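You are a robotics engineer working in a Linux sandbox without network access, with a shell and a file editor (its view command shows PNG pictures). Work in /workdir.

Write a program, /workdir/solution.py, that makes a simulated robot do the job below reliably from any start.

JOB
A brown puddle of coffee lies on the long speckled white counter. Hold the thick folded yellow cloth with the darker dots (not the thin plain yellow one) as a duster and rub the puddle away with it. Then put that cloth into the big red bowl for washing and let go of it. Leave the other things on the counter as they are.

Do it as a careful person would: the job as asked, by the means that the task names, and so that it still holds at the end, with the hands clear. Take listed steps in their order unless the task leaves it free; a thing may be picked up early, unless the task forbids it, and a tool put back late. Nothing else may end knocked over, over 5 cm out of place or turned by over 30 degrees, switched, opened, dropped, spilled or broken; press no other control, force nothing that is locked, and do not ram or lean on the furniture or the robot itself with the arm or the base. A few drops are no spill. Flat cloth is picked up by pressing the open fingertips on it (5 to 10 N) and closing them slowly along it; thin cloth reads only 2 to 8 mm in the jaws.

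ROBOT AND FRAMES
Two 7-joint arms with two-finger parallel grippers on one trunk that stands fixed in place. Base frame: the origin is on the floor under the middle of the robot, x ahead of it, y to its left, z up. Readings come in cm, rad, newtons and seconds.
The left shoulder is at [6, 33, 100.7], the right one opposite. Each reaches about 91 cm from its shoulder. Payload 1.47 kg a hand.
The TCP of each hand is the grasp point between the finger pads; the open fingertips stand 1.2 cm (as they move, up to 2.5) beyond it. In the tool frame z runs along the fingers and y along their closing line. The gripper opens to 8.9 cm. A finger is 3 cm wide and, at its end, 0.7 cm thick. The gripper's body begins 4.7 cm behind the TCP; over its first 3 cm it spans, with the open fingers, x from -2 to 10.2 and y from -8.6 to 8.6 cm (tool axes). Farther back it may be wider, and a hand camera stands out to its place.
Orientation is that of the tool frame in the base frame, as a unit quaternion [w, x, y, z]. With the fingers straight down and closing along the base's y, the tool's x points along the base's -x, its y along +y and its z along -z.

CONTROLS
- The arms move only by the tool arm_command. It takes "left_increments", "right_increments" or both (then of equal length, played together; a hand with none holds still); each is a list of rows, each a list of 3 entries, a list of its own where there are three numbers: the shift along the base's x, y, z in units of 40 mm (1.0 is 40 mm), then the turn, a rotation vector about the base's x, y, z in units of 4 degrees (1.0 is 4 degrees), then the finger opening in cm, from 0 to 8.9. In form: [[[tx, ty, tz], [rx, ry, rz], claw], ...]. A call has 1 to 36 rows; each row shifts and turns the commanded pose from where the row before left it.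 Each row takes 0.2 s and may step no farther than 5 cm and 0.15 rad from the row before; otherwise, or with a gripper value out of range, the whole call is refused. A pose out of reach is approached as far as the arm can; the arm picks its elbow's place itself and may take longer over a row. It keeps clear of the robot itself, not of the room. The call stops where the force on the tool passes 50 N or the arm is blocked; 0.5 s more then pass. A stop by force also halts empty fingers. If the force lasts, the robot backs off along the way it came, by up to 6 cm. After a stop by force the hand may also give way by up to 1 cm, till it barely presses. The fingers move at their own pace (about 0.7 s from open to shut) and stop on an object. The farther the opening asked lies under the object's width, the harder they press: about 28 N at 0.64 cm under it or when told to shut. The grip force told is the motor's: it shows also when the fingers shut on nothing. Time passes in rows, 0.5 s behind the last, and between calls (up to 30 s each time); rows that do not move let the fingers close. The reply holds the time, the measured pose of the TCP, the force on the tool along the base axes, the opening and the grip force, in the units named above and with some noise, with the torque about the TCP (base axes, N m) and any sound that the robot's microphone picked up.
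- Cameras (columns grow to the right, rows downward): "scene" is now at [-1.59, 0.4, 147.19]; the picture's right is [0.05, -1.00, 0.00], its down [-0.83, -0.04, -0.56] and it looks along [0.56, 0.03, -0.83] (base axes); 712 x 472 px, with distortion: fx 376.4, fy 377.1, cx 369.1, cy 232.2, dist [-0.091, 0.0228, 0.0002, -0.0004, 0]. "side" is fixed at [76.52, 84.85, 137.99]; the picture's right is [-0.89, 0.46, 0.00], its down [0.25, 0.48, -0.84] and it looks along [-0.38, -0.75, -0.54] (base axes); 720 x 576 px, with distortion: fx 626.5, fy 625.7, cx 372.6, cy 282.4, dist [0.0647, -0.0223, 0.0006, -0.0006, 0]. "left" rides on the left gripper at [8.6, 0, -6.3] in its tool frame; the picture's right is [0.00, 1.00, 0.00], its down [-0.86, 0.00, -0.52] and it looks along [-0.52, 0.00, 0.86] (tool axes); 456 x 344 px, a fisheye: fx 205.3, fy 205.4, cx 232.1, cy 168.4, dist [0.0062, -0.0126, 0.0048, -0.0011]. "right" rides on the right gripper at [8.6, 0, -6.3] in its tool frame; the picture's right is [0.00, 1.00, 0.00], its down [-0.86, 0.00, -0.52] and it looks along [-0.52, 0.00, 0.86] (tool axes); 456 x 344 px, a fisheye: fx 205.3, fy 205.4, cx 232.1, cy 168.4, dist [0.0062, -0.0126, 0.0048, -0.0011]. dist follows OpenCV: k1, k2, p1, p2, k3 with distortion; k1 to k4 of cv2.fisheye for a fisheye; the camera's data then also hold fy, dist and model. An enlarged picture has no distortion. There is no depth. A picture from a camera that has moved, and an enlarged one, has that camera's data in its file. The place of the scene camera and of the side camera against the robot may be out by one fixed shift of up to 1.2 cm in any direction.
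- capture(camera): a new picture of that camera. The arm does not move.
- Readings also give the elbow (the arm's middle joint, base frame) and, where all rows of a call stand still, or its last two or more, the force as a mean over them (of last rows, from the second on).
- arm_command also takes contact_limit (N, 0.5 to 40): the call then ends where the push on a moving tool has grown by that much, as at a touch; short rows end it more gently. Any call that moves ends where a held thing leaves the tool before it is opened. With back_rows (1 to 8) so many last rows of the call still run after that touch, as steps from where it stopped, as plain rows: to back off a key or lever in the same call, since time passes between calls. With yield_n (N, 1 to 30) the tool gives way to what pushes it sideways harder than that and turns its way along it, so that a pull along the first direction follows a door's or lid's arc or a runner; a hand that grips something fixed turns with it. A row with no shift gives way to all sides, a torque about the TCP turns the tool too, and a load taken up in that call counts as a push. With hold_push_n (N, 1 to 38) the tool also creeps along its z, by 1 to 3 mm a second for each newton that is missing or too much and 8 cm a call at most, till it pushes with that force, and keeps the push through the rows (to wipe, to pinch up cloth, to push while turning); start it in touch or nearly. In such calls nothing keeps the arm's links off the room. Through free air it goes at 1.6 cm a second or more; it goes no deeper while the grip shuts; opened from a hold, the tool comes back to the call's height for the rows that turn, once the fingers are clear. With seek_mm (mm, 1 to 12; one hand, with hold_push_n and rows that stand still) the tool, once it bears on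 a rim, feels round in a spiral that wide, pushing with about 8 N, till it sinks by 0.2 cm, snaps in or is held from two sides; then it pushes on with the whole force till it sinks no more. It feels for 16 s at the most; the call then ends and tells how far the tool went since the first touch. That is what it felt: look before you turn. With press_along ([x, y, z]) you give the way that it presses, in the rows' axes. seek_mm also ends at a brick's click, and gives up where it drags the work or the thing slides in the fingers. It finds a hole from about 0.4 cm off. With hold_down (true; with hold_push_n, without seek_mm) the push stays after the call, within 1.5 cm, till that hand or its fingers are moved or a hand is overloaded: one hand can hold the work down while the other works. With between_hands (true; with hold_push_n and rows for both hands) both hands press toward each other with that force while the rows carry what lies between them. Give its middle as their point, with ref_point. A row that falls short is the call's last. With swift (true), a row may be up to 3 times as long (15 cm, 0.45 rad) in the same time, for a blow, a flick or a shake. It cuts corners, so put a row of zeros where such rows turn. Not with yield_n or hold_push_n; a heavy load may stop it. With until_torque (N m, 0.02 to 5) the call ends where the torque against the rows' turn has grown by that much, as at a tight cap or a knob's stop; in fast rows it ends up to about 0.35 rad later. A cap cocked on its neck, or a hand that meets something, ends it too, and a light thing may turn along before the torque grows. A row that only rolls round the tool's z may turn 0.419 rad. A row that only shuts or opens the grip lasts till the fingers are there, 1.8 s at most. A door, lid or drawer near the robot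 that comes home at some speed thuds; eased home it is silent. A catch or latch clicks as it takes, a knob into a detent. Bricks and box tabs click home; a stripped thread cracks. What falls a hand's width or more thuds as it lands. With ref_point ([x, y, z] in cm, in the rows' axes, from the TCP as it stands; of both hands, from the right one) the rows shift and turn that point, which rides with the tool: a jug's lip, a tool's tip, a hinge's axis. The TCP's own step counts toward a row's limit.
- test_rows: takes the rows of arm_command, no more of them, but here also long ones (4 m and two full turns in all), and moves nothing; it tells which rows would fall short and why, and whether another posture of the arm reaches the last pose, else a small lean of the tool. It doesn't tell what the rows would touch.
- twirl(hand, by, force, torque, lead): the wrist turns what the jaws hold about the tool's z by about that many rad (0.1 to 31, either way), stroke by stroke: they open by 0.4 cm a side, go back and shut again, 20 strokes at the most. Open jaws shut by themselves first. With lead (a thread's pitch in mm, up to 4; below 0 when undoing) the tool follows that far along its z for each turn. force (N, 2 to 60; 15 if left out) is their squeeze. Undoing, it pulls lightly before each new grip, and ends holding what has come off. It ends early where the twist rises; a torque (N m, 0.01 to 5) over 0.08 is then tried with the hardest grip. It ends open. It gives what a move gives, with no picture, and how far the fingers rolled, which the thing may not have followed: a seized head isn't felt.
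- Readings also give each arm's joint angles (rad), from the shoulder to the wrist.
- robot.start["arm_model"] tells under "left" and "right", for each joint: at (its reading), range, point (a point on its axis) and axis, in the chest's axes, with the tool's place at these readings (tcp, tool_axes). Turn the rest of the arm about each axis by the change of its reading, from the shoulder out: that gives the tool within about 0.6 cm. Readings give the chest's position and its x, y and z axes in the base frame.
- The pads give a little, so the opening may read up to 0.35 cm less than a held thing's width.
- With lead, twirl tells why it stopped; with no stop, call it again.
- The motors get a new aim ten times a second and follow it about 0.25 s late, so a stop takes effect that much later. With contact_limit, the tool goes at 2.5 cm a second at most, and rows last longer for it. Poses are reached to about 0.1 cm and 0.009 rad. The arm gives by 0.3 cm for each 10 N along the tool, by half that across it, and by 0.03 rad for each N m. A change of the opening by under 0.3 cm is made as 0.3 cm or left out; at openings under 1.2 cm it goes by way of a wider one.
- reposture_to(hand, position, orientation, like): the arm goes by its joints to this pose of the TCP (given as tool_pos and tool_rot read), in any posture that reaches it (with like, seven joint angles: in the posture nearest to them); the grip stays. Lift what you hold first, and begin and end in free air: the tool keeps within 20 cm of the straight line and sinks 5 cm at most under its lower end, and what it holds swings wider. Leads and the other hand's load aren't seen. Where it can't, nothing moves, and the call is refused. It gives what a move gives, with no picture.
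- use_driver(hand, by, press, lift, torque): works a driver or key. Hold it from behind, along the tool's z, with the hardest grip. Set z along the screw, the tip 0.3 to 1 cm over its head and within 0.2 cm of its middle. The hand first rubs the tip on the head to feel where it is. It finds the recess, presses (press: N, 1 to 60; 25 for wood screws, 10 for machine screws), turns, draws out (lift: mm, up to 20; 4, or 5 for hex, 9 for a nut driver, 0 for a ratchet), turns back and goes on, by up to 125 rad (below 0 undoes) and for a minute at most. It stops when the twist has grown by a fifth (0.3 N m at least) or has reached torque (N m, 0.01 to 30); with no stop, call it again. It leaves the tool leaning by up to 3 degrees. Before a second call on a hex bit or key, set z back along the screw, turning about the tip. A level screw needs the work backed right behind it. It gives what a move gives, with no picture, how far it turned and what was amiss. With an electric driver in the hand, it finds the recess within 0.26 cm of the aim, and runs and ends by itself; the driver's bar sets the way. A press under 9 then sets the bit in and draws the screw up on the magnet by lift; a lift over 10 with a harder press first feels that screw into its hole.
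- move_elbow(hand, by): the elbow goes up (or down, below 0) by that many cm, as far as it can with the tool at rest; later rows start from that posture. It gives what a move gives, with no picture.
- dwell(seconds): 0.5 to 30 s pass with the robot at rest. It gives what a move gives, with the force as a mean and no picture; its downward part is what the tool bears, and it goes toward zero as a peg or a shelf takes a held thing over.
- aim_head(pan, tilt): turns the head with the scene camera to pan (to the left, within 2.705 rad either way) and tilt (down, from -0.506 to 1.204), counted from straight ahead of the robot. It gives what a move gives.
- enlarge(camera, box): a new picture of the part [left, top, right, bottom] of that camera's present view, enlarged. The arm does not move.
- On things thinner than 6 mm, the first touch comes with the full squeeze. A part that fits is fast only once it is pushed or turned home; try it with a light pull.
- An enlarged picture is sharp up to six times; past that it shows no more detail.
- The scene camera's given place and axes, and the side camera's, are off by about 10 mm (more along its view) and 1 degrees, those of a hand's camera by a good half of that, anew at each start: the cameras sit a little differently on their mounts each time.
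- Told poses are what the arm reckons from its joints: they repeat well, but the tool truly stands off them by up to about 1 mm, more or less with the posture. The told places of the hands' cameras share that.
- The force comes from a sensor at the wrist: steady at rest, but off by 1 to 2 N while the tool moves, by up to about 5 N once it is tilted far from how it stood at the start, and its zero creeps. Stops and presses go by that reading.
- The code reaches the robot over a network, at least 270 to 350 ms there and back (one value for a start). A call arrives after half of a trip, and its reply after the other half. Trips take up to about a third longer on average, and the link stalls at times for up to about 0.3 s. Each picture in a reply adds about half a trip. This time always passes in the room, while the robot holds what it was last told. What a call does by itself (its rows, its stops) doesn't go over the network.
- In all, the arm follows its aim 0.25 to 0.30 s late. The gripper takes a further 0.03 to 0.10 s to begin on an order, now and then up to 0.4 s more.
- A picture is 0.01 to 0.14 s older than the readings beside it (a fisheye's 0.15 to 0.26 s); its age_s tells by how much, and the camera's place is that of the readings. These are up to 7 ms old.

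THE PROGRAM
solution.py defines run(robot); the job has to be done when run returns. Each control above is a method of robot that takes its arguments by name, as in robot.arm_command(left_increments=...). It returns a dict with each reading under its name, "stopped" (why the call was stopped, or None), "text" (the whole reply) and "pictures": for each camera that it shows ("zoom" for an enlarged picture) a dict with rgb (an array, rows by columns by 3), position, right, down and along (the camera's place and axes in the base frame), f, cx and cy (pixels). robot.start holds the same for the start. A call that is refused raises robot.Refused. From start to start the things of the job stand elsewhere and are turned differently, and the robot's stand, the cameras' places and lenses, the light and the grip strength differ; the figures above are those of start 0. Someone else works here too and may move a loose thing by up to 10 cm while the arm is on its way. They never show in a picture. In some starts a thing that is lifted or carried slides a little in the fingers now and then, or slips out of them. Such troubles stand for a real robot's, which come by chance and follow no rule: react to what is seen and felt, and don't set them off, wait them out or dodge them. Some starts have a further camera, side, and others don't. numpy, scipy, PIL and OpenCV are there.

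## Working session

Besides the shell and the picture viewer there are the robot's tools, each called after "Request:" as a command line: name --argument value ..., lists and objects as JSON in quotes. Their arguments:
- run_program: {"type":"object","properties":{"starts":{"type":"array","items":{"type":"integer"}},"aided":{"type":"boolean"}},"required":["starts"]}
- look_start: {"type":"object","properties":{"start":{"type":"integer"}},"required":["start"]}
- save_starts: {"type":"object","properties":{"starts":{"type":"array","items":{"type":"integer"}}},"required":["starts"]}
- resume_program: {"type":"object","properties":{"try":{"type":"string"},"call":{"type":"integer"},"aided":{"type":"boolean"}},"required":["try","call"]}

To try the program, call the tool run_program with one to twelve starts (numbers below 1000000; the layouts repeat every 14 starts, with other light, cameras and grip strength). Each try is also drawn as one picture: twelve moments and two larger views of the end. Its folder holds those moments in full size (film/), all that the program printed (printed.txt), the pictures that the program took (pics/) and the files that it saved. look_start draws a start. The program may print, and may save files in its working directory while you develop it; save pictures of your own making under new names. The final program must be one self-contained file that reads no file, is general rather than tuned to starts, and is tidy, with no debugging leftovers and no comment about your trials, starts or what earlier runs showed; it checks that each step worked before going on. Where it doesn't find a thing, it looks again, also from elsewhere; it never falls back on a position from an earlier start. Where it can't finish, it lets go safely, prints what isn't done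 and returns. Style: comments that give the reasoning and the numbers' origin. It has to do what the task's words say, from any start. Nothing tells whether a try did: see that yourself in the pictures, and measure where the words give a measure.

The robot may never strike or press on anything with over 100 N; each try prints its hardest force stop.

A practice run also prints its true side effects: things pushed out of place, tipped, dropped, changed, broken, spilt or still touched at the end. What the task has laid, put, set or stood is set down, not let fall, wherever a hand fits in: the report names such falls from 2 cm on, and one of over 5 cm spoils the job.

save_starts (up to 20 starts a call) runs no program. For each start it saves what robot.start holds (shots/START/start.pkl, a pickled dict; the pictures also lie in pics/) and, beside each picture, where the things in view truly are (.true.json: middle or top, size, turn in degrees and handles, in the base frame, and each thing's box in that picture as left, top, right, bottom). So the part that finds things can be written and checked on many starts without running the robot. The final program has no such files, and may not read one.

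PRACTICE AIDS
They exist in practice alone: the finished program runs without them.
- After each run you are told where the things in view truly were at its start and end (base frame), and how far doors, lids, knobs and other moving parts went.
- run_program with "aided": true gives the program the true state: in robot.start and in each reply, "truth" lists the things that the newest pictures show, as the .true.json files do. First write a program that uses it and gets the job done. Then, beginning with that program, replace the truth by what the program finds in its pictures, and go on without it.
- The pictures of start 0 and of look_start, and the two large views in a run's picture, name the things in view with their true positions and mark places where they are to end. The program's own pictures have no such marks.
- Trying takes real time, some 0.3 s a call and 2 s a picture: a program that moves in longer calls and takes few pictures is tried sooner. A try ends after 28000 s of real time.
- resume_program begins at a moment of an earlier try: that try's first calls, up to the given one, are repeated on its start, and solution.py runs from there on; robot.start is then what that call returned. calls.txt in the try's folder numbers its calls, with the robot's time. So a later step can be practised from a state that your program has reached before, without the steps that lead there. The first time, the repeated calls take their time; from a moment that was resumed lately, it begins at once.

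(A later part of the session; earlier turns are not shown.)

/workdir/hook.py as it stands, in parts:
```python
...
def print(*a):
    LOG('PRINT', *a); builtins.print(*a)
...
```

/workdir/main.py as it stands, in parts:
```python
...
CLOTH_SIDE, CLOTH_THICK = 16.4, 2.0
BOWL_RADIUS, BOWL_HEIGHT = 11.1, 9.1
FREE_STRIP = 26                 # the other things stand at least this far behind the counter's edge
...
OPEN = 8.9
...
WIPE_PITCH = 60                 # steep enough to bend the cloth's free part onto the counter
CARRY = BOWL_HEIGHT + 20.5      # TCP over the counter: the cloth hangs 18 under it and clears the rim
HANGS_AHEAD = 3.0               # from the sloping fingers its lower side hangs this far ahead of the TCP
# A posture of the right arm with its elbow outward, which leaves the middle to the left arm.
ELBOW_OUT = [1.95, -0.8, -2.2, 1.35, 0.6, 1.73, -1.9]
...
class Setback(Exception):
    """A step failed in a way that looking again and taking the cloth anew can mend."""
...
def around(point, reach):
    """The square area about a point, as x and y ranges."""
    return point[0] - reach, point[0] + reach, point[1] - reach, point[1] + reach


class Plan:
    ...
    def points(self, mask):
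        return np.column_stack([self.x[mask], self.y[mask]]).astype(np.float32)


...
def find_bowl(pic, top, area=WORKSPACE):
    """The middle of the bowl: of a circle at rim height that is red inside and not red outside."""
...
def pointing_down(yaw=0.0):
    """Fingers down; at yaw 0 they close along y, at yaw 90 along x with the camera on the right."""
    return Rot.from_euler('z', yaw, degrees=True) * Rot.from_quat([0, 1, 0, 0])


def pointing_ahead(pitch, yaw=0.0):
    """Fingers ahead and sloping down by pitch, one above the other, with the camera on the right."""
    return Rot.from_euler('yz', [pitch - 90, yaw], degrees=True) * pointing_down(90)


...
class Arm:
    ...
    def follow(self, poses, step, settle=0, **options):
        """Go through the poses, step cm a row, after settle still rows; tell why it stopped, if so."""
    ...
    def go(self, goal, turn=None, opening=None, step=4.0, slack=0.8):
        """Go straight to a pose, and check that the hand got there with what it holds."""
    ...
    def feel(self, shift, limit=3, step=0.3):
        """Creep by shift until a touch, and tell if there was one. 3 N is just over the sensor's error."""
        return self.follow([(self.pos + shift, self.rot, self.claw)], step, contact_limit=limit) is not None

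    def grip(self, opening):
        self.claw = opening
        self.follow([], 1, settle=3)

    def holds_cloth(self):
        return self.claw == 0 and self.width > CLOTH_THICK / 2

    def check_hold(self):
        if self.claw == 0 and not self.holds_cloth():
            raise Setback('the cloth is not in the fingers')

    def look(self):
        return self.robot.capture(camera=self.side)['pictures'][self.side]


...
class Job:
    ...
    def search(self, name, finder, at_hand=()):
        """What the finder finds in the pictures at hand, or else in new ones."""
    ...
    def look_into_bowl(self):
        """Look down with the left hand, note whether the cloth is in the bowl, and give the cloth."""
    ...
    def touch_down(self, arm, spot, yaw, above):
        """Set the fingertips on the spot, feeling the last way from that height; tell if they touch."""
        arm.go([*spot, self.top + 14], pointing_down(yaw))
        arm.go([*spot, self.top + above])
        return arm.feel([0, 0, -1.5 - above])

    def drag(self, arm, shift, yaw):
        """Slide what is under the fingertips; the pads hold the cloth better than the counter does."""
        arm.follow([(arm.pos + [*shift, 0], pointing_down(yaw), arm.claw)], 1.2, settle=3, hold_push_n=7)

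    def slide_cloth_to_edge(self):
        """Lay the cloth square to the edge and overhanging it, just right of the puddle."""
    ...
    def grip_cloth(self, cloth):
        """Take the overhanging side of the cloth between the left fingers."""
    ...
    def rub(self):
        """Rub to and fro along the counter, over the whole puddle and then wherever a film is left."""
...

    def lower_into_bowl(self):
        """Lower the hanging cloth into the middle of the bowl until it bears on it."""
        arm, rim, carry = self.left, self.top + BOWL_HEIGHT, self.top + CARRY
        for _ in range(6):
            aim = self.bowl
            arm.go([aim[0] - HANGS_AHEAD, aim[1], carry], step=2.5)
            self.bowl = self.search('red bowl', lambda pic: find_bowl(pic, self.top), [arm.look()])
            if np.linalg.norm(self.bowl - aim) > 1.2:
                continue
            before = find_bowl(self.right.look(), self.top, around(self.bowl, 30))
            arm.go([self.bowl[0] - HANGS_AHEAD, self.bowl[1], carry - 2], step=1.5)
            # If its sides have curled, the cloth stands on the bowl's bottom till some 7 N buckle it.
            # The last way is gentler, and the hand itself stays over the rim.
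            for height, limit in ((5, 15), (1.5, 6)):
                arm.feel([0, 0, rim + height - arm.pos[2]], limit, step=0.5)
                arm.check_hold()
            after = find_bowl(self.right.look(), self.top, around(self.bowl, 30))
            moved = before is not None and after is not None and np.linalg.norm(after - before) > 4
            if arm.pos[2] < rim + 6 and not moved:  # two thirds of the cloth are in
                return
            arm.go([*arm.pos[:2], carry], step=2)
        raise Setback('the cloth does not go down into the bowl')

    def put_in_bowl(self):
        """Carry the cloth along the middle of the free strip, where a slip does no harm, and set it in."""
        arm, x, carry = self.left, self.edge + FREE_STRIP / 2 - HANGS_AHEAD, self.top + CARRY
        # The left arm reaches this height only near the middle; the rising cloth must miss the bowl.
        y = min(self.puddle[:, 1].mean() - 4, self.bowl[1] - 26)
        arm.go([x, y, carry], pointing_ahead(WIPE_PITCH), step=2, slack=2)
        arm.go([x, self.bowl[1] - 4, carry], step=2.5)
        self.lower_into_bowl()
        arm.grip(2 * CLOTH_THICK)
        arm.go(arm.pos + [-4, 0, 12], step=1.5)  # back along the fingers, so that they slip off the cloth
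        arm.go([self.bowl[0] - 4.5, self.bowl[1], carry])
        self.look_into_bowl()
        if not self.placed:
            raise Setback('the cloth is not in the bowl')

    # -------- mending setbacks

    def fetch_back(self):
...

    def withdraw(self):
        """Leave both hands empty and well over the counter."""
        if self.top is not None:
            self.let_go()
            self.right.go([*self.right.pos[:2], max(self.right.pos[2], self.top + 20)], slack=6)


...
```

Request:
run_program --starts '[2002,2003,2005,2007,2011]' --aided true

```text
start 2002: the program ran to its end; ended at 98 s after 43 calls; force stops 0; side effects: folded cloth is still touched; picture: runs/031_start2002/film.png
truly, at the start (base frame, cm): folded cleaning cloth middle [52.3, -37.7, 81.0], turned 95.0 degrees; drip bowl middle [51.1, 35.8, 84.5], turned 109.0 degrees
truly, at the end (base frame, cm): folded cleaning cloth middle [51.4, -7.4, 98.2], turned 90.0 degrees; drip bowl middle [51.1, 35.8, 84.5], turned 109.0 degrees; fabric plasters box middle [70.1, -1.9, 85.0], turned -89.0 degrees; comb middle [71.0, -41.5, 80.2], turned -92.0 degrees; bangle middle [72.0, -23.8, 80.8], turned 180.0 degrees; toothbrush middle [77.8, -34.6, 80.8], turned -88.0 degrees; folded glasses middle [74.0, -13.0, 82.1], turned -100.0 degrees; measuring jug middle [72.5, 5.2, 85.8], turned 20.0 degrees; worn toothbrush head middle [75.8, 18.0, 99.2], turned -90.0 degrees; wax warmer dial middle [83.4, -52.0, 84.5], turned to -0.0 degrees (shut 0.0, open 180.0); ultraviolet steriliser start button middle [87.9, -32.5, 83.3], slid to -0.0 (shut 0.0, open 0.3); ultrasonic cleaner start button middle [85.3, -9.5, 85.5], slid to -0.0 (shut 0.0, open 0.3); wax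 pot middle [74.5, -63.5, 83.1], turned -90.0 degrees; electric toothbrush middle [76.0, 18.0, 87.8], turned -90.0 degrees; wax pot handle middle [79.7, -63.5, 85.6], turned to -90.0 degrees (shut -90.0, open 90.0); ultraviolet steriliser lid middle [95.7, -29.0, 86.3], turned to -0.0 degrees (shut 0.0, open 105.0)
truly, parts that move: wax warmer dial turns from 0 (shut) to 180 (open) degrees: -0 at the start, -0 to -0 on the way, -0 at the end; wax pot handle turns from -90 (shut) to 90 (open) degrees: -90 at the start, -90 to -90 on the way, -90 at the end; ultraviolet steriliser start button slides from 0 (shut) to 3 (open) mm: -0 at the start, -0 to -0 on the way, -0 at the end; counter top right drawer slides from 0 (shut) to 550 (open) mm: 0 at the start, 0 to 0 on the way, 0 at the end; ultrasonic cleaner start button slides from 0 (shut) to 3 (open) mm: -0 at the start, -0 to -0 on the way, -0 at the end; ultraviolet steriliser lid turns from 0 (shut) to 105 (open) degrees: -0 at the start, -0 to -0 on the way, -0 at the end; counter top middle drawer slides from 0 (shut) to 550 (open) mm: 0 at the start, 0 to 0 on the way, 0 at the end; electric toothbrush button slides from 0 (shut) to 3 (open) mm: -0 at the start, -0 to -0 on the way, -0 at the end
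gripped grip 27.0 w 2.0 (array([ 7.4,  0.9, -1.5]), 1)
up grip 27.4 w 2.0 (array([ 0.6,  0.9, -8.6]), 72)
swung grip 27.7 w 2.04 (array([ 0.6,  0.9, -8.5]), 71)
swung grip 27.2 w 2.04 (array([ 0.6,  0.9, -8.6]), 71)
swung grip 27.3 w 2.04 (array([ 0.6,  0.9, -8.7]), 71)
swung grip 26.9 w 2.04 (array([ 0.6,  0.7, -8.7]), 71)
swung grip 27.5 w 2.04 (array([ 0.7,  0.7, -8.5]), 71)

start 2003: the program ran to its end; ended at 98 s after 43 calls; force stops 0; side effects: folded cloth is still touched; picture: runs/031_start2003/film.png
truly, at the start (base frame, cm): folded cleaning cloth middle [52.3, -37.0, 81.0], turned -56.0 degrees; drip bowl middle [50.6, 39.3, 84.5], turned -78.0 degrees; worn toothbrush head middle [75.8, 13.0, 99.2], turned -90.0 degrees; fabric plasters box middle [70.1, -6.9, 85.0], turned -89.0 degrees
truly, at the end (base frame, cm): folded cleaning cloth middle [51.5, -8.4, 98.2], turned -90.0 degrees; drip bowl middle [50.6, 39.3, 84.5], turned -78.0 degrees; fabric plasters box middle [70.1, -6.9, 85.0], turned -89.0 degrees; comb middle [71.0, -46.5, 80.2], turned -92.0 degrees; bangle middle [72.0, -28.8, 80.8], turned 180.0 degrees; measuring jug middle [72.4, 0.2, 85.8], turned 20.0 degrees; toothbrush middle [77.8, -39.6, 80.8], turned -88.0 degrees; worn toothbrush head middle [75.8, 13.0, 99.2], turned -90.0 degrees; folded glasses middle [74.0, -18.0, 82.1], turned -100.0 degrees; electric toothbrush button middle [74.3, 13.0, 89.0], slid to -0.0 (shut 0.0, open 0.3); electric toothbrush middle [76.0, 13.0, 87.8], turned -90.0 degrees; wax warmer dial middle [83.4, -57.0, 84.5], turned to -0.0 degrees (shut 0.0, open 180.0); ultraviolet steriliser start button middle [87.9, -37.5, 83.3], slid to -0.0 (shut 0.0, open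 0.3); ultrasonic cleaner start button middle [85.3, -14.5, 85.5], slid to -0.0 (shut 0.0, open 0.3); wax pot middle [74.5, -68.5, 83.1], turned -90.0 degrees; wax pot handle middle [79.7, -68.5, 85.6], turned to -90.0 degrees (shut -90.0, open 90.0)
truly, parts that move: wax warmer dial turns from 0 (shut) to 180 (open) degrees: -0 at the start, -0 to -0 on the way, -0 at the end; wax pot handle turns from -90 (shut) to 90 (open) degrees: -90 at the start, -90 to -90 on the way, -90 at the end; ultrasonic cleaner start button slides from 0 (shut) to 3 (open) mm: -0 at the start, -0 to -0 on the way, -0 at the end; counter top right drawer slides from 0 (shut) to 550 (open) mm: 0 at the start, 0 to 0 on the way, 0 at the end; ultraviolet steriliser lid turns from 0 (shut) to 105 (open) degrees: -0 at the start, -0 to -0 on the way, -0 at the end; counter top middle drawer slides from 0 (shut) to 550 (open) mm: 0 at the start, 0 to 0 on the way, 0 at the end; electric toothbrush button slides from 0 (shut) to 3 (open) mm: -0 at the start, -0 to -0 on the way, -0 at the end; ultraviolet steriliser start button slides from 0 (shut) to 3 (open) mm: -0 at the start, -0 to -0 on the way, -0 at the end
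gripped grip 28.8 w 1.99 (array([ 7.1, -0.4, -1.2]), 0)
up grip 27.4 w 1.99 (array([ 0.4, -0.3, -8.2]), 72)
swung grip 27.7 w 2.04 (array([ 0.4, -0.3, -8.2]), 72)
swung grip 28.2 w 2.04 (array([ 0.4, -0.3, -8.3]), 72)
swung grip 27.4 w 2.04 (array([ 0.4, -0.4, -8.2]), 71)
swung grip 27.8 w 2.04 (array([ 0.5, -0.4, -8.3]), 71)
swung grip 27.9 w 2.04 (array([ 0.4, -0.4, -8.2]), 71)

start 2005: the program ran to its end; ended at 94 s after 43 calls; force stops 0; side effects: folded cloth is still touched; picture: runs/031_start2005/film.png
truly, at the start (base frame, cm): folded cleaning cloth middle [49.3, -20.3, 81.0], turned -48.0 degrees; drip bowl middle [49.7, 36.6, 84.5], turned -3.0 degrees; fabric plasters box middle [65.1, -6.9, 85.0], turned -89.0 degrees; worn toothbrush head middle [70.8, 13.0, 99.2], turned -90.0 degrees
truly, at the end (base frame, cm): folded cleaning cloth middle [46.1, -8.1, 98.1], turned -89.0 degrees; drip bowl middle [49.7, 36.6, 84.5], turned -3.0 degrees; fabric plasters box middle [65.1, -6.9, 85.0], turned -89.0 degrees; comb middle [66.0, -46.5, 80.2], turned -92.0 degrees; bangle middle [67.0, -28.8, 80.8], turned 180.0 degrees; measuring jug middle [67.4, 0.2, 85.8], turned 20.0 degrees; toothbrush middle [72.8, -39.6, 80.8], turned -88.0 degrees; worn toothbrush head middle [70.8, 13.0, 99.2], turned -90.0 degrees; folded glasses middle [69.0, -18.0, 82.1], turned -100.0 degrees; electric toothbrush button middle [69.3, 13.0, 89.0], slid to -0.0 (shut 0.0, open 0.3); electric toothbrush middle [71.0, 13.0, 87.8], turned -90.0 degrees; ultraviolet steriliser start button middle [82.9, -37.5, 83.3], slid to -0.0 (shut 0.0, open 0.3); wax warmer dial middle [78.4, -57.0, 84.5], turned to -0.0 degrees (shut 0.0, open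 180.0); ultrasonic cleaner start button middle [80.3, -14.5, 85.5], slid to -0.0 (shut 0.0, open 0.3); wax pot middle [69.5, -68.5, 83.1], turned -90.0 degrees; rechargeable battery middle [68.5, 20.0, 82.4], turned -90.0 degrees
truly, parts that move: ultrasonic cleaner start button slides from 0 (shut) to 3 (open) mm: -0 at the start, -0 to -0 on the way, -0 at the end; ultraviolet steriliser start button slides from 0 (shut) to 3 (open) mm: -0 at the start, -0 to -0 on the way, -0 at the end; counter top middle drawer slides from 0 (shut) to 550 (open) mm: 0 at the start, 0 to 0 on the way, 0 at the end; electric toothbrush button slides from 0 (shut) to 3 (open) mm: -0 at the start, -0 to -0 on the way, -0 at the end; ultrasonic cleaner lid turns from 0 (shut) to 105 (open) degrees: -0 at the start, -0 to -0 on the way, -0 at the end; wax warmer dial turns from 0 (shut) to 180 (open) degrees: -0 at the start, -0 to -0 on the way, -0 at the end; wax pot handle turns from -90 (shut) to 90 (open) degrees: -90 at the start, -90 to -90 on the way, -90 at the end; ultraviolet steriliser lid turns from 0 (shut) to 105 (open) degrees: -0 at the start, -0 to -0 on the way, -0 at the end
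gripped grip 26.9 w 2.05 (array([ 7.6, -0. , -1.4]), 0)
up grip 27.1 w 2.0 (array([ 0.6, -0.1, -8.5]), 72)
swung grip 26.9 w 2.05 (array([ 0.7, -0.1, -8.6]), 72)
swung grip 26.9 w 2.05 (array([ 0.6, -0.1, -8.5]), 72)
swung grip 27.1 w 2.05 (array([ 0.6, -0.1, -8.5]), 71)
swung grip 26.9 w 2.05 (array([ 0.6, -0.1, -8.6]), 71)
swung grip 27.0 w 2.05 (array([ 0.6, -0.1, -8.6]), 71)

start 2007: the program ran to its end; ended at 102 s after 51 calls; force stops 0; side effects: folded cloth is still touched; picture: runs/031_start2007/film.png
truly, at the start (base frame, cm): folded cleaning cloth middle [51.1, -20.1, 81.0], turned 9.0 degrees; drip bowl middle [45.5, 29.6, 84.5], turned 5.0 degrees; worn toothbrush head middle [70.8, 13.0, 99.2], turned -90.0 degrees; electric toothbrush button middle [69.3, 13.0, 89.0], slid to -0.0 (shut 0.0, open 0.3); fabric plasters box middle [65.1, -6.9, 85.0], turned -89.0 degrees; electric toothbrush middle [71.0, 13.0, 87.8], turned -90.0 degrees
truly, at the end (base frame, cm): folded cleaning cloth middle [46.5, -6.8, 99.6], turned 12.0 degrees; drip bowl middle [45.5, 29.6, 84.5], turned 5.0 degrees; fabric plasters box middle [65.1, -6.9, 85.0], turned -89.0 degrees; comb middle [66.0, -46.5, 80.2], turned -92.0 degrees; bangle middle [67.0, -28.8, 80.8], turned 180.0 degrees; measuring jug middle [67.4, 0.2, 85.8], turned 20.0 degrees; toothbrush middle [72.8, -39.6, 80.8], turned -88.0 degrees; worn toothbrush head middle [70.8, 13.0, 99.2], turned -90.0 degrees; folded glasses middle [69.0, -18.0, 82.1], turned -100.0 degrees; electric toothbrush button middle [69.3, 13.0, 89.0], slid to -0.0 (shut 0.0, open 0.3); electric toothbrush middle [71.0, 13.0, 87.8], turned -90.0 degrees; wax warmer dial middle [78.4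, -57.0, 84.5], turned to -0.0 degrees (shut 0.0, open 180.0); ultraviolet steriliser start button middle [82.9, -37.5, 83.3], slid to -0.0 (shut 0.0, open 0.3); ultrasonic cleaner start button middle [80.3, -14.5, 85.5], slid to -0.0 (shut 0.0, open 0.3); wax pot middle [69.5, -68.5, 83.1], turned -90.0 degrees; rechargeable battery middle [68.5, 20.0, 82.4], turned -90.0 degrees
truly, parts that move: electric toothbrush button slides from 0 (shut) to 3 (open) mm: -0 at the start, -0 to -0 on the way, -0 at the end; ultrasonic cleaner start button slides from 0 (shut) to 3 (open) mm: -0 at the start, -0 to -0 on the way, -0 at the end; counter top middle drawer slides from 0 (shut) to 550 (open) mm: 0 at the start, 0 to 0 on the way, 0 at the end; ultrasonic cleaner lid turns from 0 (shut) to 105 (open) degrees: -0 at the start, -0 to -0 on the way, -0 at the end; wax warmer dial turns from 0 (shut) to 180 (open) degrees: -0 at the start, -0 to -0 on the way, -0 at the end; wax pot handle turns from -90 (shut) to 90 (open) degrees: -90 at the start, -90 to -90 on the way, -90 at the end; ultraviolet steriliser lid turns from 0 (shut) to 105 (open) degrees: -0 at the start, -0 to -0 on the way, -0 at the end; ultraviolet steriliser start button slides from 0 (shut) to 3 (open) mm: -0 at the start, -0 to -0 on the way, -0 at the end
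gripped grip 26.5 w 2.01 (array([ 6.9,  0.7, -1.3]), 4)
up grip 27.1 w 2.01 (array([ 0.6,  1. , -7.2]), 81)
swung grip 26.8 w 2.05 (array([ 0.6,  1. , -7.1]), 82)
swung grip 26.9 w 2.05 (array([ 0.5,  1. , -7.1]), 82)
swung grip 26.4 w 2.05 (array([ 0.5,  1.1, -7.1]), 82)
swung grip 26.8 w 2.05 (array([ 0.5,  1.1, -7.1]), 82)
swung grip 26.5 w 2.05 (array([ 0.4,  1.2, -7. ]), 82)

start 2011: the program ran to its end; ended at 74 s after 37 calls; force stops 0; side effects: none; picture: runs/031_start2011/film.png
truly, at the start (base frame, cm): folded cleaning cloth middle [53.5, -52.5, 81.0], turned -80.0 degrees; drip bowl middle [51.4, 40.6, 84.5], turned -85.0 degrees; worn toothbrush head middle [75.8, 8.0, 99.2], turned -90.0 degrees
truly, at the end (base frame, cm): folded cleaning cloth middle [64.8, 2.5, 83.4], turned -93.0 degrees; drip bowl middle [51.4, 40.6, 84.5], turned -85.0 degrees; worn toothbrush head middle [75.8, 8.0, 99.2], turned -90.0 degrees; comb middle [71.0, -51.5, 80.2], turned -92.0 degrees; bangle middle [72.0, -33.8, 80.8], turned 180.0 degrees; measuring jug middle [72.4, -4.8, 85.8], turned 20.0 degrees; fabric plasters box middle [70.1, -11.9, 85.0], turned -89.0 degrees; electric toothbrush middle [76.0, 8.0, 87.8], turned -90.0 degrees; toothbrush middle [77.8, -44.6, 80.8], turned -88.0 degrees; rechargeable battery middle [73.5, 15.0, 82.4], turned -90.0 degrees; folded glasses middle [74.0, -23.0, 82.1], turned -100.0 degrees; ultraviolet steriliser start button middle [87.9, -42.5, 83.3], slid to -0.0 (shut 0.0, open 0.3); wax warmer dial middle [83.4, -62.0, 84.5], turned to -0.0 degrees (shut 0.0, open 180.0); rechargeable battery middle [76.5, 20.0, 82.4], turned -90.0 degrees; powder compact lid middle [72.0, 24.5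, 81.5], turned to -0.0 degrees (shut 0.0, open 115.0); powder compact middle [72.0, 24.5, 80.5], turned -100.0 degrees
truly, parts that move: wax warmer dial turns from 0 (shut) to 180 (open) degrees: -0 at the start, -0 to -0 on the way, -0 at the end; wax pot handle turns from -90 (shut) to 90 (open) degrees: -90 at the start, -90 to -90 on the way, -90 at the end; ultraviolet steriliser start button slides from 0 (shut) to 3 (open) mm: -0 at the start, -0 to -0 on the way, -0 at the end; counter top right drawer slides from 0 (shut) to 550 (open) mm: 0 at the start, 0 to 0 on the way, 0 at the end; counter top middle drawer slides from 0 (shut) to 550 (open) mm: 0 at the start, 0 to 0 on the way, 0 at the end; ultrasonic cleaner start button slides from 0 (shut) to 3 (open) mm: -0 at the start, -0 to -0 on the way, -0 at the end; electric toothbrush button slides from 0 (shut) to 3 (open) mm: -0 at the start, -0 to -0 on the way, -0 at the end; ultraviolet steriliser lid turns from 0 (shut) to 105 (open) degrees: -0 at the start, -0 to -0 on the way, -0 at the end
gripped grip 27.1 w 2.05 (array([ 7.3, -0.5, -1.4]), 0)
up grip 27.0 w 2.0 (array([ 0.7, -0.6, -8.7]), 72)
LOST the cloth is not in the fingers [ 50.6   1.6 106.7]
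```

```bash
cd /workdir && cp main.py main_v3.py && python3 - <<'EOF'
s=open('main.py').read()
def rep(a,b):
    global s
    assert s.count(a)==1, a
    s=s.replace(a,b)
a=s.index("    def lower_into_bowl(self):")
b=s.index("    def withdraw(self):")
new='''    def lower_into_bowl(self):
        """Lower the hanging cloth into the middle of the bowl until it bears on it."""
        arm, rim, carry = self.left, self.top + BOWL_HEIGHT, self.top + CARRY
        aside = [0, 3]  # from the sloping fingers the cloth's lower side hangs this far right of the TCP
        for _ in range(6):
            aim = self.bowl
            arm.go([*aim + aside, carry], step=2.5)
            self.bowl = self.search('red bowl', lambda pic: find_bowl(pic, self.top), [arm.look()])
            if np.linalg.norm(self.bowl - aim) > 1.2:
                continue
            before = find_bowl(self.right.look(), self.top, around(self.bowl, 30))
            arm.go([*self.bowl + aside, carry - 2], step=1.5)
            # If its sides have curled, the cloth stands on the bowl's bottom till some 7 N buckle it.
            # The last way is gentler, and the hand itself stays over the rim.
            for height, limit in ((5, 15), (1.5, 6)):
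                arm.feel([0, 0, rim + height - arm.pos[2]], limit, step=0.5)
                arm.check_hold()
            after = find_bowl(self.right.look(), self.top, around(self.bowl, 30))
            moved = before is not None and after is not None and np.linalg.norm(after - before) > 4
            if arm.pos[2] < rim + 6 and not moved:  # two thirds of the cloth are in
                return
            arm.go([*arm.pos[:2], carry], step=2)
        raise Setback('the cloth does not go down into the bowl')

    def lifting_place(self):
        """The middle of the free strip, far enough from the bowl for hand and cloth to miss it."""
        return self.edge + FREE_STRIP / 2 - 1, min(self.puddle[:, 1].mean() - 4, self.bowl[1] - 26)

    def put_in_bowl(self):
        """Carry the cloth along the free strip and set it into the bowl."""
        arm, carry = self.left, self.top + CARRY
        x, y = self.lifting_place()
        # A cloth that slips tumbles the way the fingers point: so they point along the counter,
        # neither at the things behind nor over the edge.
        arm.go([self.edge + 5, arm.pos[1], self.top + 7], pointing_ahead(WIPE_PITCH), step=1)
        arm.go([x, y, self.top + 10], pointing_ahead(WIPE_PITCH, -90), step=2)
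        arm.go([x, y, carry], step=2, slack=2)
        arm.go([x, self.bowl[1], carry], step=2.5)
        self.lower_into_bowl()
        arm.grip(2 * CLOTH_THICK)
        arm.go(arm.pos + [0, 4, 12], step=1.5)  # back along the fingers, so that they slip off the cloth
        arm.go([*self.bowl + [0, 4.5], carry])
        self.look_into_bowl()
        if not self.placed:
            raise Setback('the cloth is not in the bowl')

    # -------- mending setbacks

    def fetch_back(self):
        """Find a lost cloth; tuck it in if it is on the bowl, or draw it to where the right hand works."""
        arm, y = self.left, self.left.pos[1] - CLOTH_SIDE / 2
        arm.go([*arm.pos[:2], self.top + CARRY], opening=2 * CLOTH_THICK, slack=8)
        for _ in range(5):
            # Turned so, the hand has its slim side to the bowl, and its camera looks to the left.
            arm.go([self.edge + 11, max(y - 6, -5), self.top + CARRY], pointing_down(90), slack=8)
            cloth = self.look_into_bowl()
            if self.placed or cloth is None:
                return
            self.cloth = cloth.centre
            if cloth.centre[1] < min(0, self.bowl[1] - 24):  # the open right hand misses rim and left arm
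                return
            if abs(cloth.centre[1] - y) > 10:
                y = cloth.centre[1]
                continue
            distance = np.linalg.norm(cloth.points - self.bowl, axis=1)
            if np.median(distance) < BOWL_RADIUS:
                arm.go([*cloth.points[distance < np.median(distance)].mean(0), self.top + BOWL_HEIGHT + 8])
                arm.feel([0, 0, -11.5], limit=5, step=0.5)  # the gripper's body stays over the rim
            else:  # the bowl is light: press on the half that is farther from it
                spot = cloth.points[distance > np.median(distance)].mean(0)
                spot[0] = np.clip(spot[0], self.edge + 3, self.edge + FREE_STRIP - 6)
                if self.touch_down(arm, spot, 90, BOWL_HEIGHT + 3):
                    self.drag(arm, [self.edge + 11, min(-5, self.bowl[1] - 30)] - cloth.centre, 90)
            arm.go([*arm.pos[:2], self.top + BOWL_HEIGHT + 8])
            y = arm.pos[1]

    def let_go(self):
        """Lay the cloth on the counter if it is held, and take the left hand home."""
        arm, top = self.left, self.top
        if arm.holds_cloth() and arm.pos[2] > top + 8:  # the carry in reverse; backing off lays it flat
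            x, y = self.lifting_place()
            way = [*arm.pos[:2], top + CARRY], [x, y - 8, top + CARRY], [x, y - 8, top + 17], [x, y, top + 8]
            arm.follow([(point, pointing_ahead(WIPE_PITCH, -90), 0) for point in way]
                       + [([self.edge + 5, y - 8, top + 6.2], pointing_ahead(WIPE_PITCH), 0)], 2)
        if arm.claw == 0:
            arm.grip(7.0)
        if arm.pos[2] < top + 8:  # a finger may be under the cloth
            arm.go([self.edge - 8, *arm.pos[1:]], step=1.5, slack=3)
        if arm.pos[2] < top + 24:
            arm.go([*arm.pos[:2], top + 25], step=3, slack=6)
        arm.go(arm.home, pointing_down(), OPEN, slack=10)

    def recover(self):
        """Free the left hand, and have the cloth lie where it can be taken anew."""
        lost, self.taken = self.taken and not self.left.holds_cloth(), False
        if lost:
            self.fetch_back()
        self.let_go()

    def work(self):
        """Do the steps in their order; after a setback take the cloth anew and go on with what is left."""
        for attempt in range(10):
            try:
                if attempt:
                    self.recover()
                if not self.placed:
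                    self.grip_cloth(self.slide_cloth_to_edge())
                    if not self.rubbed:
                        self.rub()
                    self.put_in_bowl()
                return
            except Setback as why:
                print(f'Setback: {why}.')

'''
s=s[:a]+new+s[b:]
rep("""HANGS_AHEAD = 3.0               # from the sloping fingers its lower side hangs this far ahead of the TCP
""","")
rep("            arm.go([*arm.pos[:2], top + 25], step=3, slack=6)","            arm.go([*arm.pos[:2], top + 25], pointing_ahead(90), step=3, slack=6)")
s=s.replace("doubted","last_place")
rep("self.width > CLOTH_THICK / 2","self.width > 0.75 * CLOTH_THICK")
open('main.py','w').write(s)
EOF
cat main.py hook.py > solution.py
```

```text
(no output)
```

Request:
run_program --starts '[2011,2001,2012,1004,2010,2006]' --aided true

```text
start 2011: the program ran to its end; ended at 140 s after 62 calls; force stops 0; side effects: none; picture: runs/032_start2011/film.png
truly, at the start (base frame, cm): folded cleaning cloth middle [53.5, -52.5, 81.0], turned -80.0 degrees; drip bowl middle [51.4, 40.6, 84.5], turned -85.0 degrees; worn toothbrush head middle [75.8, 8.0, 99.2], turned -90.0 degrees
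truly, at the end (base frame, cm): folded cleaning cloth middle [52.9, 38.8, 83.4], turned -171.0 degrees; drip bowl middle [51.8, 39.2, 84.5], turned -87.0 degrees; comb middle [71.0, -51.5, 80.2], turned -92.0 degrees; bangle middle [72.0, -33.8, 80.8], turned 180.0 degrees; toothbrush middle [77.8, -44.6, 80.8], turned -88.0 degrees; folded glasses middle [74.0, -23.0, 82.1], turned -100.0 degrees; ultraviolet steriliser start button middle [87.9, -42.5, 83.3], slid to -0.0 (shut 0.0, open 0.3); wax warmer dial middle [83.4, -62.0, 84.5], turned to -0.0 degrees (shut 0.0, open 180.0); fabric plasters box middle [70.1, -11.9, 85.0], turned -89.0 degrees; wax pot middle [74.5, -73.5, 83.1], turned -90.0 degrees; ultrasonic cleaner start button middle [85.3, -19.5, 85.5], slid to -0.0 (shut 0.0, open 0.3); worn toothbrush head middle [75.8, 8.0, 99.2], turned -90.0 degrees; ultraviolet steriliser lid middle [95.7, -39.0, 86.3], turned to -0.0 degrees (shut 0.0, open 105.0); ultraviolet steriliser middle [93.9, -39.0, 82.3], turned -90.0 degrees
truly, parts that move: wax warmer dial turns from 0 (shut) to 180 (open) degrees: -0 at the start, -0 to -0 on the way, -0 at the end; wax pot handle turns from -90 (shut) to 90 (open) degrees: -90 at the start, -90 to -90 on the way, -90 at the end; ultraviolet steriliser start button slides from 0 (shut) to 3 (open) mm: -0 at the start, -0 to -0 on the way, -0 at the end; counter top right drawer slides from 0 (shut) to 550 (open) mm: 0 at the start, 0 to 0 on the way, 0 at the end; counter top middle drawer slides from 0 (shut) to 550 (open) mm: 0 at the start, 0 to 0 on the way, 0 at the end; ultrasonic cleaner start button slides from 0 (shut) to 3 (open) mm: -0 at the start, -0 to -0 on the way, -0 at the end; electric toothbrush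 button slides from 0 (shut) to 3 (open) mm: -0 at the start, -0 to -0 on the way, -0 at the end; ultraviolet steriliser lid turns from 0 (shut) to 105 (open) degrees: -0 at the start, -0 to -0 on the way, -0 at the end

start 2001: the program ran to its end; ended at 118 s after 52 calls; force stops 0; side effects: none; picture: runs/032_start2001/film.png
truly, at the start (base frame, cm): folded cleaning cloth middle [48.7, -32.5, 81.0], turned -6.0 degrees; drip bowl middle [54.0, 18.0, 84.5], turned -180.0 degrees; worn toothbrush head middle [75.8, 8.0, 99.2], turned -90.0 degrees; electric toothbrush button middle [74.3, 8.0, 89.0], slid to -0.0 (shut 0.0, open 0.3)
truly, at the end (base frame, cm): folded cleaning cloth middle [54.3, 18.9, 85.8], turned -90.0 degrees; drip bowl middle [54.0, 17.9, 84.5], turned -180.0 degrees; comb middle [71.0, -51.5, 80.2], turned -92.0 degrees; bangle middle [72.0, -33.8, 80.8], turned -180.0 degrees; toothbrush middle [77.8, -44.5, 80.8], turned -88.0 degrees; folded glasses middle [74.0, -23.0, 82.1], turned -100.0 degrees; wax warmer dial middle [83.4, -62.0, 84.5], turned to -0.0 degrees (shut 0.0, open 180.0); ultraviolet steriliser start button middle [87.9, -42.5, 83.3], slid to -0.0 (shut 0.0, open 0.3); worn toothbrush head middle [75.8, 8.0, 99.2], turned -90.0 degrees; fabric plasters box middle [70.1, -11.9, 85.0], turned -89.0 degrees; wax pot middle [74.5, -73.5, 83.1], turned -90.0 degrees; wax pot handle middle [79.7, -73.5, 85.6], turned to -90.0 degrees (shut -90.0, open 90.0); electric toothbrush button middle [74.3, 8.0, 89.0], slid to -0.0 (shut 0.0, open 0.3); ultrasonic cleaner start button middle [85.3, -19.5, 85.5], slid to -0.0 (shut 0.0, open 0.3); ultraviolet steriliser lid middle [95.7, -39.0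, 86.3], turned to -0.0 degrees (shut 0.0, open 105.0); ultraviolet steriliser middle [94.0, -39.0, 82.3], turned -90.0 degrees
truly, parts that move: electric toothbrush button slides from 0 (shut) to 3 (open) mm: -0 at the start, -0 to -0 on the way, -0 at the end; ultrasonic cleaner start button slides from 0 (shut) to 3 (open) mm: -0 at the start, -0 to -0 on the way, -0 at the end; wax warmer dial turns from 0 (shut) to 180 (open) degrees: -0 at the start, -0 to -0 on the way, -0 at the end; counter top middle drawer slides from 0 (shut) to 550 (open) mm: 0 at the start, 0 to 0 on the way, 0 at the end; wax pot handle turns from -90 (shut) to 90 (open) degrees: -90 at the start, -90 to -90 on the way, -90 at the end; ultraviolet steriliser lid turns from 0 (shut) to 105 (open) degrees: -0 at the start, -0 to -0 on the way, -0 at the end; ultraviolet steriliser start button slides from 0 (shut) to 3 (open) mm: -0 at the start, -0 to -0 on the way, -0 at the end; powder compact lid turns from 0 (shut) to 115 (open) degrees: -0 at the start, -0 to -0 on the way, -0 at the end

start 2012: the program ran to its end; ended at 117 s after 51 calls; force stops 0; side effects: none; picture: runs/032_start2012/film.png
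truly, at the start (base frame, cm): folded cleaning cloth middle [49.5, -26.7, 81.0], turned -166.0 degrees; drip bowl middle [53.8, 28.2, 84.5], turned -178.0 degrees; worn toothbrush head middle [75.8, 13.0, 99.2], turned -90.0 degrees
truly, at the end (base frame, cm): folded cleaning cloth middle [53.8, 28.3, 84.8], turned 94.0 degrees; drip bowl middle [53.7, 28.0, 84.5], turned -178.0 degrees; comb middle [71.0, -46.5, 80.2], turned -92.0 degrees; bangle middle [72.0, -28.8, 80.8], turned 180.0 degrees; toothbrush middle [77.8, -39.6, 80.8], turned -88.0 degrees; folded glasses middle [74.0, -18.0, 82.1], turned -100.0 degrees; wax warmer dial middle [83.4, -57.0, 84.5], turned to -0.0 degrees (shut 0.0, open 180.0); ultraviolet steriliser start button middle [87.9, -37.5, 83.3], slid to -0.0 (shut 0.0, open 0.3); wax pot middle [74.5, -68.5, 83.1], turned -90.0 degrees; wax pot handle middle [79.7, -68.5, 85.6], turned to -90.0 degrees (shut -90.0, open 90.0); fabric plasters box middle [70.1, -6.9, 85.0], turned -89.0 degrees; worn toothbrush head middle [75.8, 13.0, 99.2], turned -90.0 degrees; ultrasonic cleaner start button middle [85.3, -14.5, 85.5], slid to -0.0 (shut 0.0, open 0.3); ultraviolet steriliser lid middle [95.7, -34.0, 86.3], turned to -0.0 degrees (shut 0.0, open 105.0); ultraviolet steriliser middle [93.9, -34.0, 82.3], turned -90.0 degrees
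truly, parts that move: ultrasonic cleaner start button slides from 0 (shut) to 3 (open) mm: -0 at the start, -0 to -0 on the way, -0 at the end; counter top middle drawer slides from 0 (shut) to 550 (open) mm: 0 at the start, 0 to 0 on the way, 0 at the end; electric toothbrush button slides from 0 (shut) to 3 (open) mm: -0 at the start, -0 to -0 on the way, -0 at the end; wax pot handle turns from -90 (shut) to 90 (open) degrees: -90 at the start, -90 to -90 on the way, -90 at the end; ultraviolet steriliser lid turns from 0 (shut) to 105 (open) degrees: -0 at the start, -0 to -0 on the way, -0 at the end; wax warmer dial turns from 0 (shut) to 180 (open) degrees: -0 at the start, -0 to -0 on the way, -0 at the end; ultraviolet steriliser start button slides from 0 (shut) to 3 (open) mm: -0 at the start, -0 to -0 on the way, -0 at the end; powder compact lid turns from 0 (shut) to 115 (open) degrees: -0 at the start, -0 to -0 on the way, -0 at the end

start 1004: the program ran to its end; ended at 120 s after 52 calls; force stops 0; side effects: none; picture: runs/032_start1004/film.png
truly, at the start (base frame, cm): folded cleaning cloth middle [49.5, -26.7, 81.0], turned -166.0 degrees; drip bowl middle [53.8, 28.2, 84.5], turned -178.0 degrees; worn toothbrush head middle [75.8, 13.0, 99.2], turned -90.0 degrees
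truly, at the end (base frame, cm): folded cleaning cloth middle [53.8, 27.0, 84.9], turned 92.0 degrees; drip bowl middle [53.7, 26.8, 84.5], turned -178.0 degrees; comb middle [71.0, -46.5, 80.2], turned -92.0 degrees; bangle middle [72.0, -28.8, 80.8], turned 180.0 degrees; toothbrush middle [77.8, -39.6, 80.8], turned -88.0 degrees; folded glasses middle [74.0, -18.0, 82.1], turned -100.0 degrees; wax warmer dial middle [83.4, -57.0, 84.5], turned to -0.0 degrees (shut 0.0, open 180.0); ultraviolet steriliser start button middle [87.9, -37.5, 83.3], slid to -0.0 (shut 0.0, open 0.3); fabric plasters box middle [70.1, -6.9, 85.0], turned -89.0 degrees; wax pot middle [74.5, -68.5, 83.1], turned -90.0 degrees; worn toothbrush head middle [75.8, 13.0, 99.2], turned -90.0 degrees; ultrasonic cleaner start button middle [85.3, -14.5, 85.5], slid to -0.0 (shut 0.0, open 0.3); ultraviolet steriliser lid middle [95.7, -34.0, 86.3], turned to -0.0 degrees (shut 0.0, open 105.0); ultraviolet steriliser middle [93.9, -34.0, 82.3], turned -90.0 degrees
truly, parts that move: ultrasonic cleaner start button slides from 0 (shut) to 3 (open) mm: -0 at the start, -0 to -0 on the way, -0 at the end; counter top middle drawer slides from 0 (shut) to 550 (open) mm: 0 at the start, 0 to 0 on the way, 0 at the end; electric toothbrush button slides from 0 (shut) to 3 (open) mm: -0 at the start, -0 to -0 on the way, -0 at the end; wax warmer dial turns from 0 (shut) to 180 (open) degrees: -0 at the start, -0 to -0 on the way, -0 at the end; wax pot handle turns from -90 (shut) to 90 (open) degrees: -90 at the start, -90 to -90 on the way, -90 at the end; ultraviolet steriliser lid turns from 0 (shut) to 105 (open) degrees: -0 at the start, -0 to -0 on the way, -0 at the end; ultraviolet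 steriliser start button slides from 0 (shut) to 3 (open) mm: -0 at the start, -0 to -0 on the way, -0 at the end; powder compact lid turns from 0 (shut) to 115 (open) degrees: -0 at the start, -0 to -0 on the way, -0 at the end

start 2010: the program ran to its end; ended at 133 s after 60 calls; force stops 0; side effects: none; picture: runs/032_start2010/film.png
truly, at the start (base frame, cm): folded cleaning cloth middle [44.5, -40.6, 81.0], turned -168.0 degrees; drip bowl middle [45.2, 21.5, 84.5], turned -85.0 degrees; worn toothbrush head middle [70.8, 13.0, 99.2], turned -90.0 degrees; electric toothbrush button middle [69.3, 13.0, 89.0], slid to -0.0 (shut 0.0, open 0.3); fabric plasters box middle [65.1, -6.9, 85.0], turned -89.0 degrees; measuring jug middle [67.4, 0.2, 85.8], turned 20.0 degrees; electric toothbrush middle [71.0, 13.0, 87.8], turned -90.0 degrees; rechargeable battery middle [68.5, 20.0, 82.4], turned -90.0 degrees
truly, at the end (base frame, cm): folded cleaning cloth middle [44.1, 21.6, 84.5], turned 87.0 degrees; drip bowl middle [44.7, 21.5, 84.5], turned -83.0 degrees; comb middle [66.0, -46.5, 80.2], turned -92.0 degrees; bangle middle [67.0, -28.8, 80.8], turned 180.0 degrees; toothbrush middle [72.8, -39.6, 80.8], turned -88.0 degrees; worn toothbrush head middle [70.8, 13.0, 99.2], turned -90.0 degrees; folded glasses middle [69.0, -18.0, 82.1], turned -100.0 degrees; electric toothbrush button middle [69.3, 13.0, 89.0], slid to -0.0 (shut 0.0, open 0.3); ultraviolet steriliser start button middle [82.9, -37.5, 83.3], slid to -0.0 (shut 0.0, open 0.3); wax warmer dial middle [78.4, -57.0, 84.5], turned to -0.0 degrees (shut 0.0, open 180.0); fabric plasters box middle [65.1, -6.9, 85.0], turned -89.0 degrees; measuring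 jug middle [67.4, 0.2, 85.8], turned 20.0 degrees; electric toothbrush middle [71.0, 13.0, 87.8], turned -90.0 degrees; ultrasonic cleaner start button middle [80.3, -14.5, 85.5], slid to -0.0 (shut 0.0, open 0.3); wax pot middle [69.5, -68.5, 83.1], turned -90.0 degrees; ultraviolet steriliser lid middle [90.7, -34.0, 86.3], turned to -0.0 degrees (shut 0.0, open 105.0)
truly, parts that move: electric toothbrush button slides from 0 (shut) to 3 (open) mm: -0 at the start, -0 to -0 on the way, -0 at the end; wax warmer dial turns from 0 (shut) to 180 (open) degrees: -0 at the start, -0 to -0 on the way, -0 at the end; wax pot handle turns from -90 (shut) to 90 (open) degrees: -90 at the start, -90 to -90 on the way, -90 at the end; ultraviolet steriliser start button slides from 0 (shut) to 3 (open) mm: -0 at the start, -0 to -0 on the way, -0 at the end; counter top right drawer slides from 0 (shut) to 550 (open) mm: 0 at the start, 0 to 0 on the way, 0 at the end; counter top middle drawer slides from 0 (shut) to 550 (open) mm: 0 at the start, 0 to 0 on the way, 0 at the end; ultrasonic cleaner start button slides from 0 (shut) to 3 (open) mm: -0 at the start, -0 to -0 on the way, -0 at the end; ultraviolet steriliser lid turns from 0 (shut) to 105 (open) degrees: -0 at the start, -0 to -0 on the way, -0 at the end

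start 2006: the program ran to its end; ended at 133 s after 59 calls; force stops 0; side effects: none; picture: runs/032_start2006/film.png
truly, at the start (base frame, cm): folded cleaning cloth middle [55.1, -28.9, 81.0], turned -2.0 degrees; drip bowl middle [55.9, 30.0, 84.5], turned -89.0 degrees
truly, at the end (base frame, cm): folded cleaning cloth middle [55.9, 30.0, 85.2], turned -89.0 degrees; drip bowl middle [56.0, 29.5, 84.5], turned -90.0 degrees; comb middle [76.0, -46.5, 80.2], turned -92.0 degrees; bangle middle [77.0, -28.8, 80.8], turned 180.0 degrees; toothbrush middle [82.8, -39.6, 80.8], turned -88.0 degrees; folded glasses middle [79.0, -18.0, 82.1], turned -100.0 degrees; wax warmer dial middle [88.4, -57.0, 84.5], turned to -0.0 degrees (shut 0.0, open 180.0); ultraviolet steriliser start button middle [92.9, -37.5, 83.3], slid to -0.0 (shut 0.0, open 0.3); wax pot middle [79.5, -68.5, 83.1], turned -90.0 degrees; wax pot handle middle [84.7, -68.5, 85.6], turned to -90.0 degrees (shut -90.0, open 90.0); fabric plasters box middle [75.1, -6.9, 85.0], turned -89.0 degrees; ultrasonic cleaner start button middle [90.3, -14.5, 85.5], slid to -0.0 (shut 0.0, open 0.3); ultraviolet steriliser lid middle [100.7, -34.0, 86.3], turned to -0.0 degrees (shut 0.0, open 105.0); ultraviolet steriliser middle [98.9, -34.0, 82.3], turned -90.0 degrees
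truly, parts that move: ultrasonic cleaner start button slides from 0 (shut) to 3 (open) mm: -0 at the start, -0 to -0 on the way, -0 at the end; wax warmer dial turns from 0 (shut) to 180 (open) degrees: -0 at the start, -0 to -0 on the way, -0 at the end; counter top middle drawer slides from 0 (shut) to 550 (open) mm: 0 at the start, 0 to 0 on the way, 0 at the end; counter top right drawer slides from 0 (shut) to 550 (open) mm: 0 at the start, 0 to 0 on the way, 0 at the end; ultraviolet steriliser start button slides from 0 (shut) to 3 (open) mm: -0 at the start, -0 to -0 on the way, -0 at the end; electric toothbrush button slides from 0 (shut) to 3 (open) mm: -0 at the start, -0 to -0 on the way, -0 at the end; wax pot handle turns from -90 (shut) to 90 (open) degrees: -90 at the start, -90 to -90 on the way, -90 at the end; ultraviolet steriliser lid turns from 0 (shut) to 105 (open) degrees: -0 at the start, -0 to -0 on the way, -0 at the end
```

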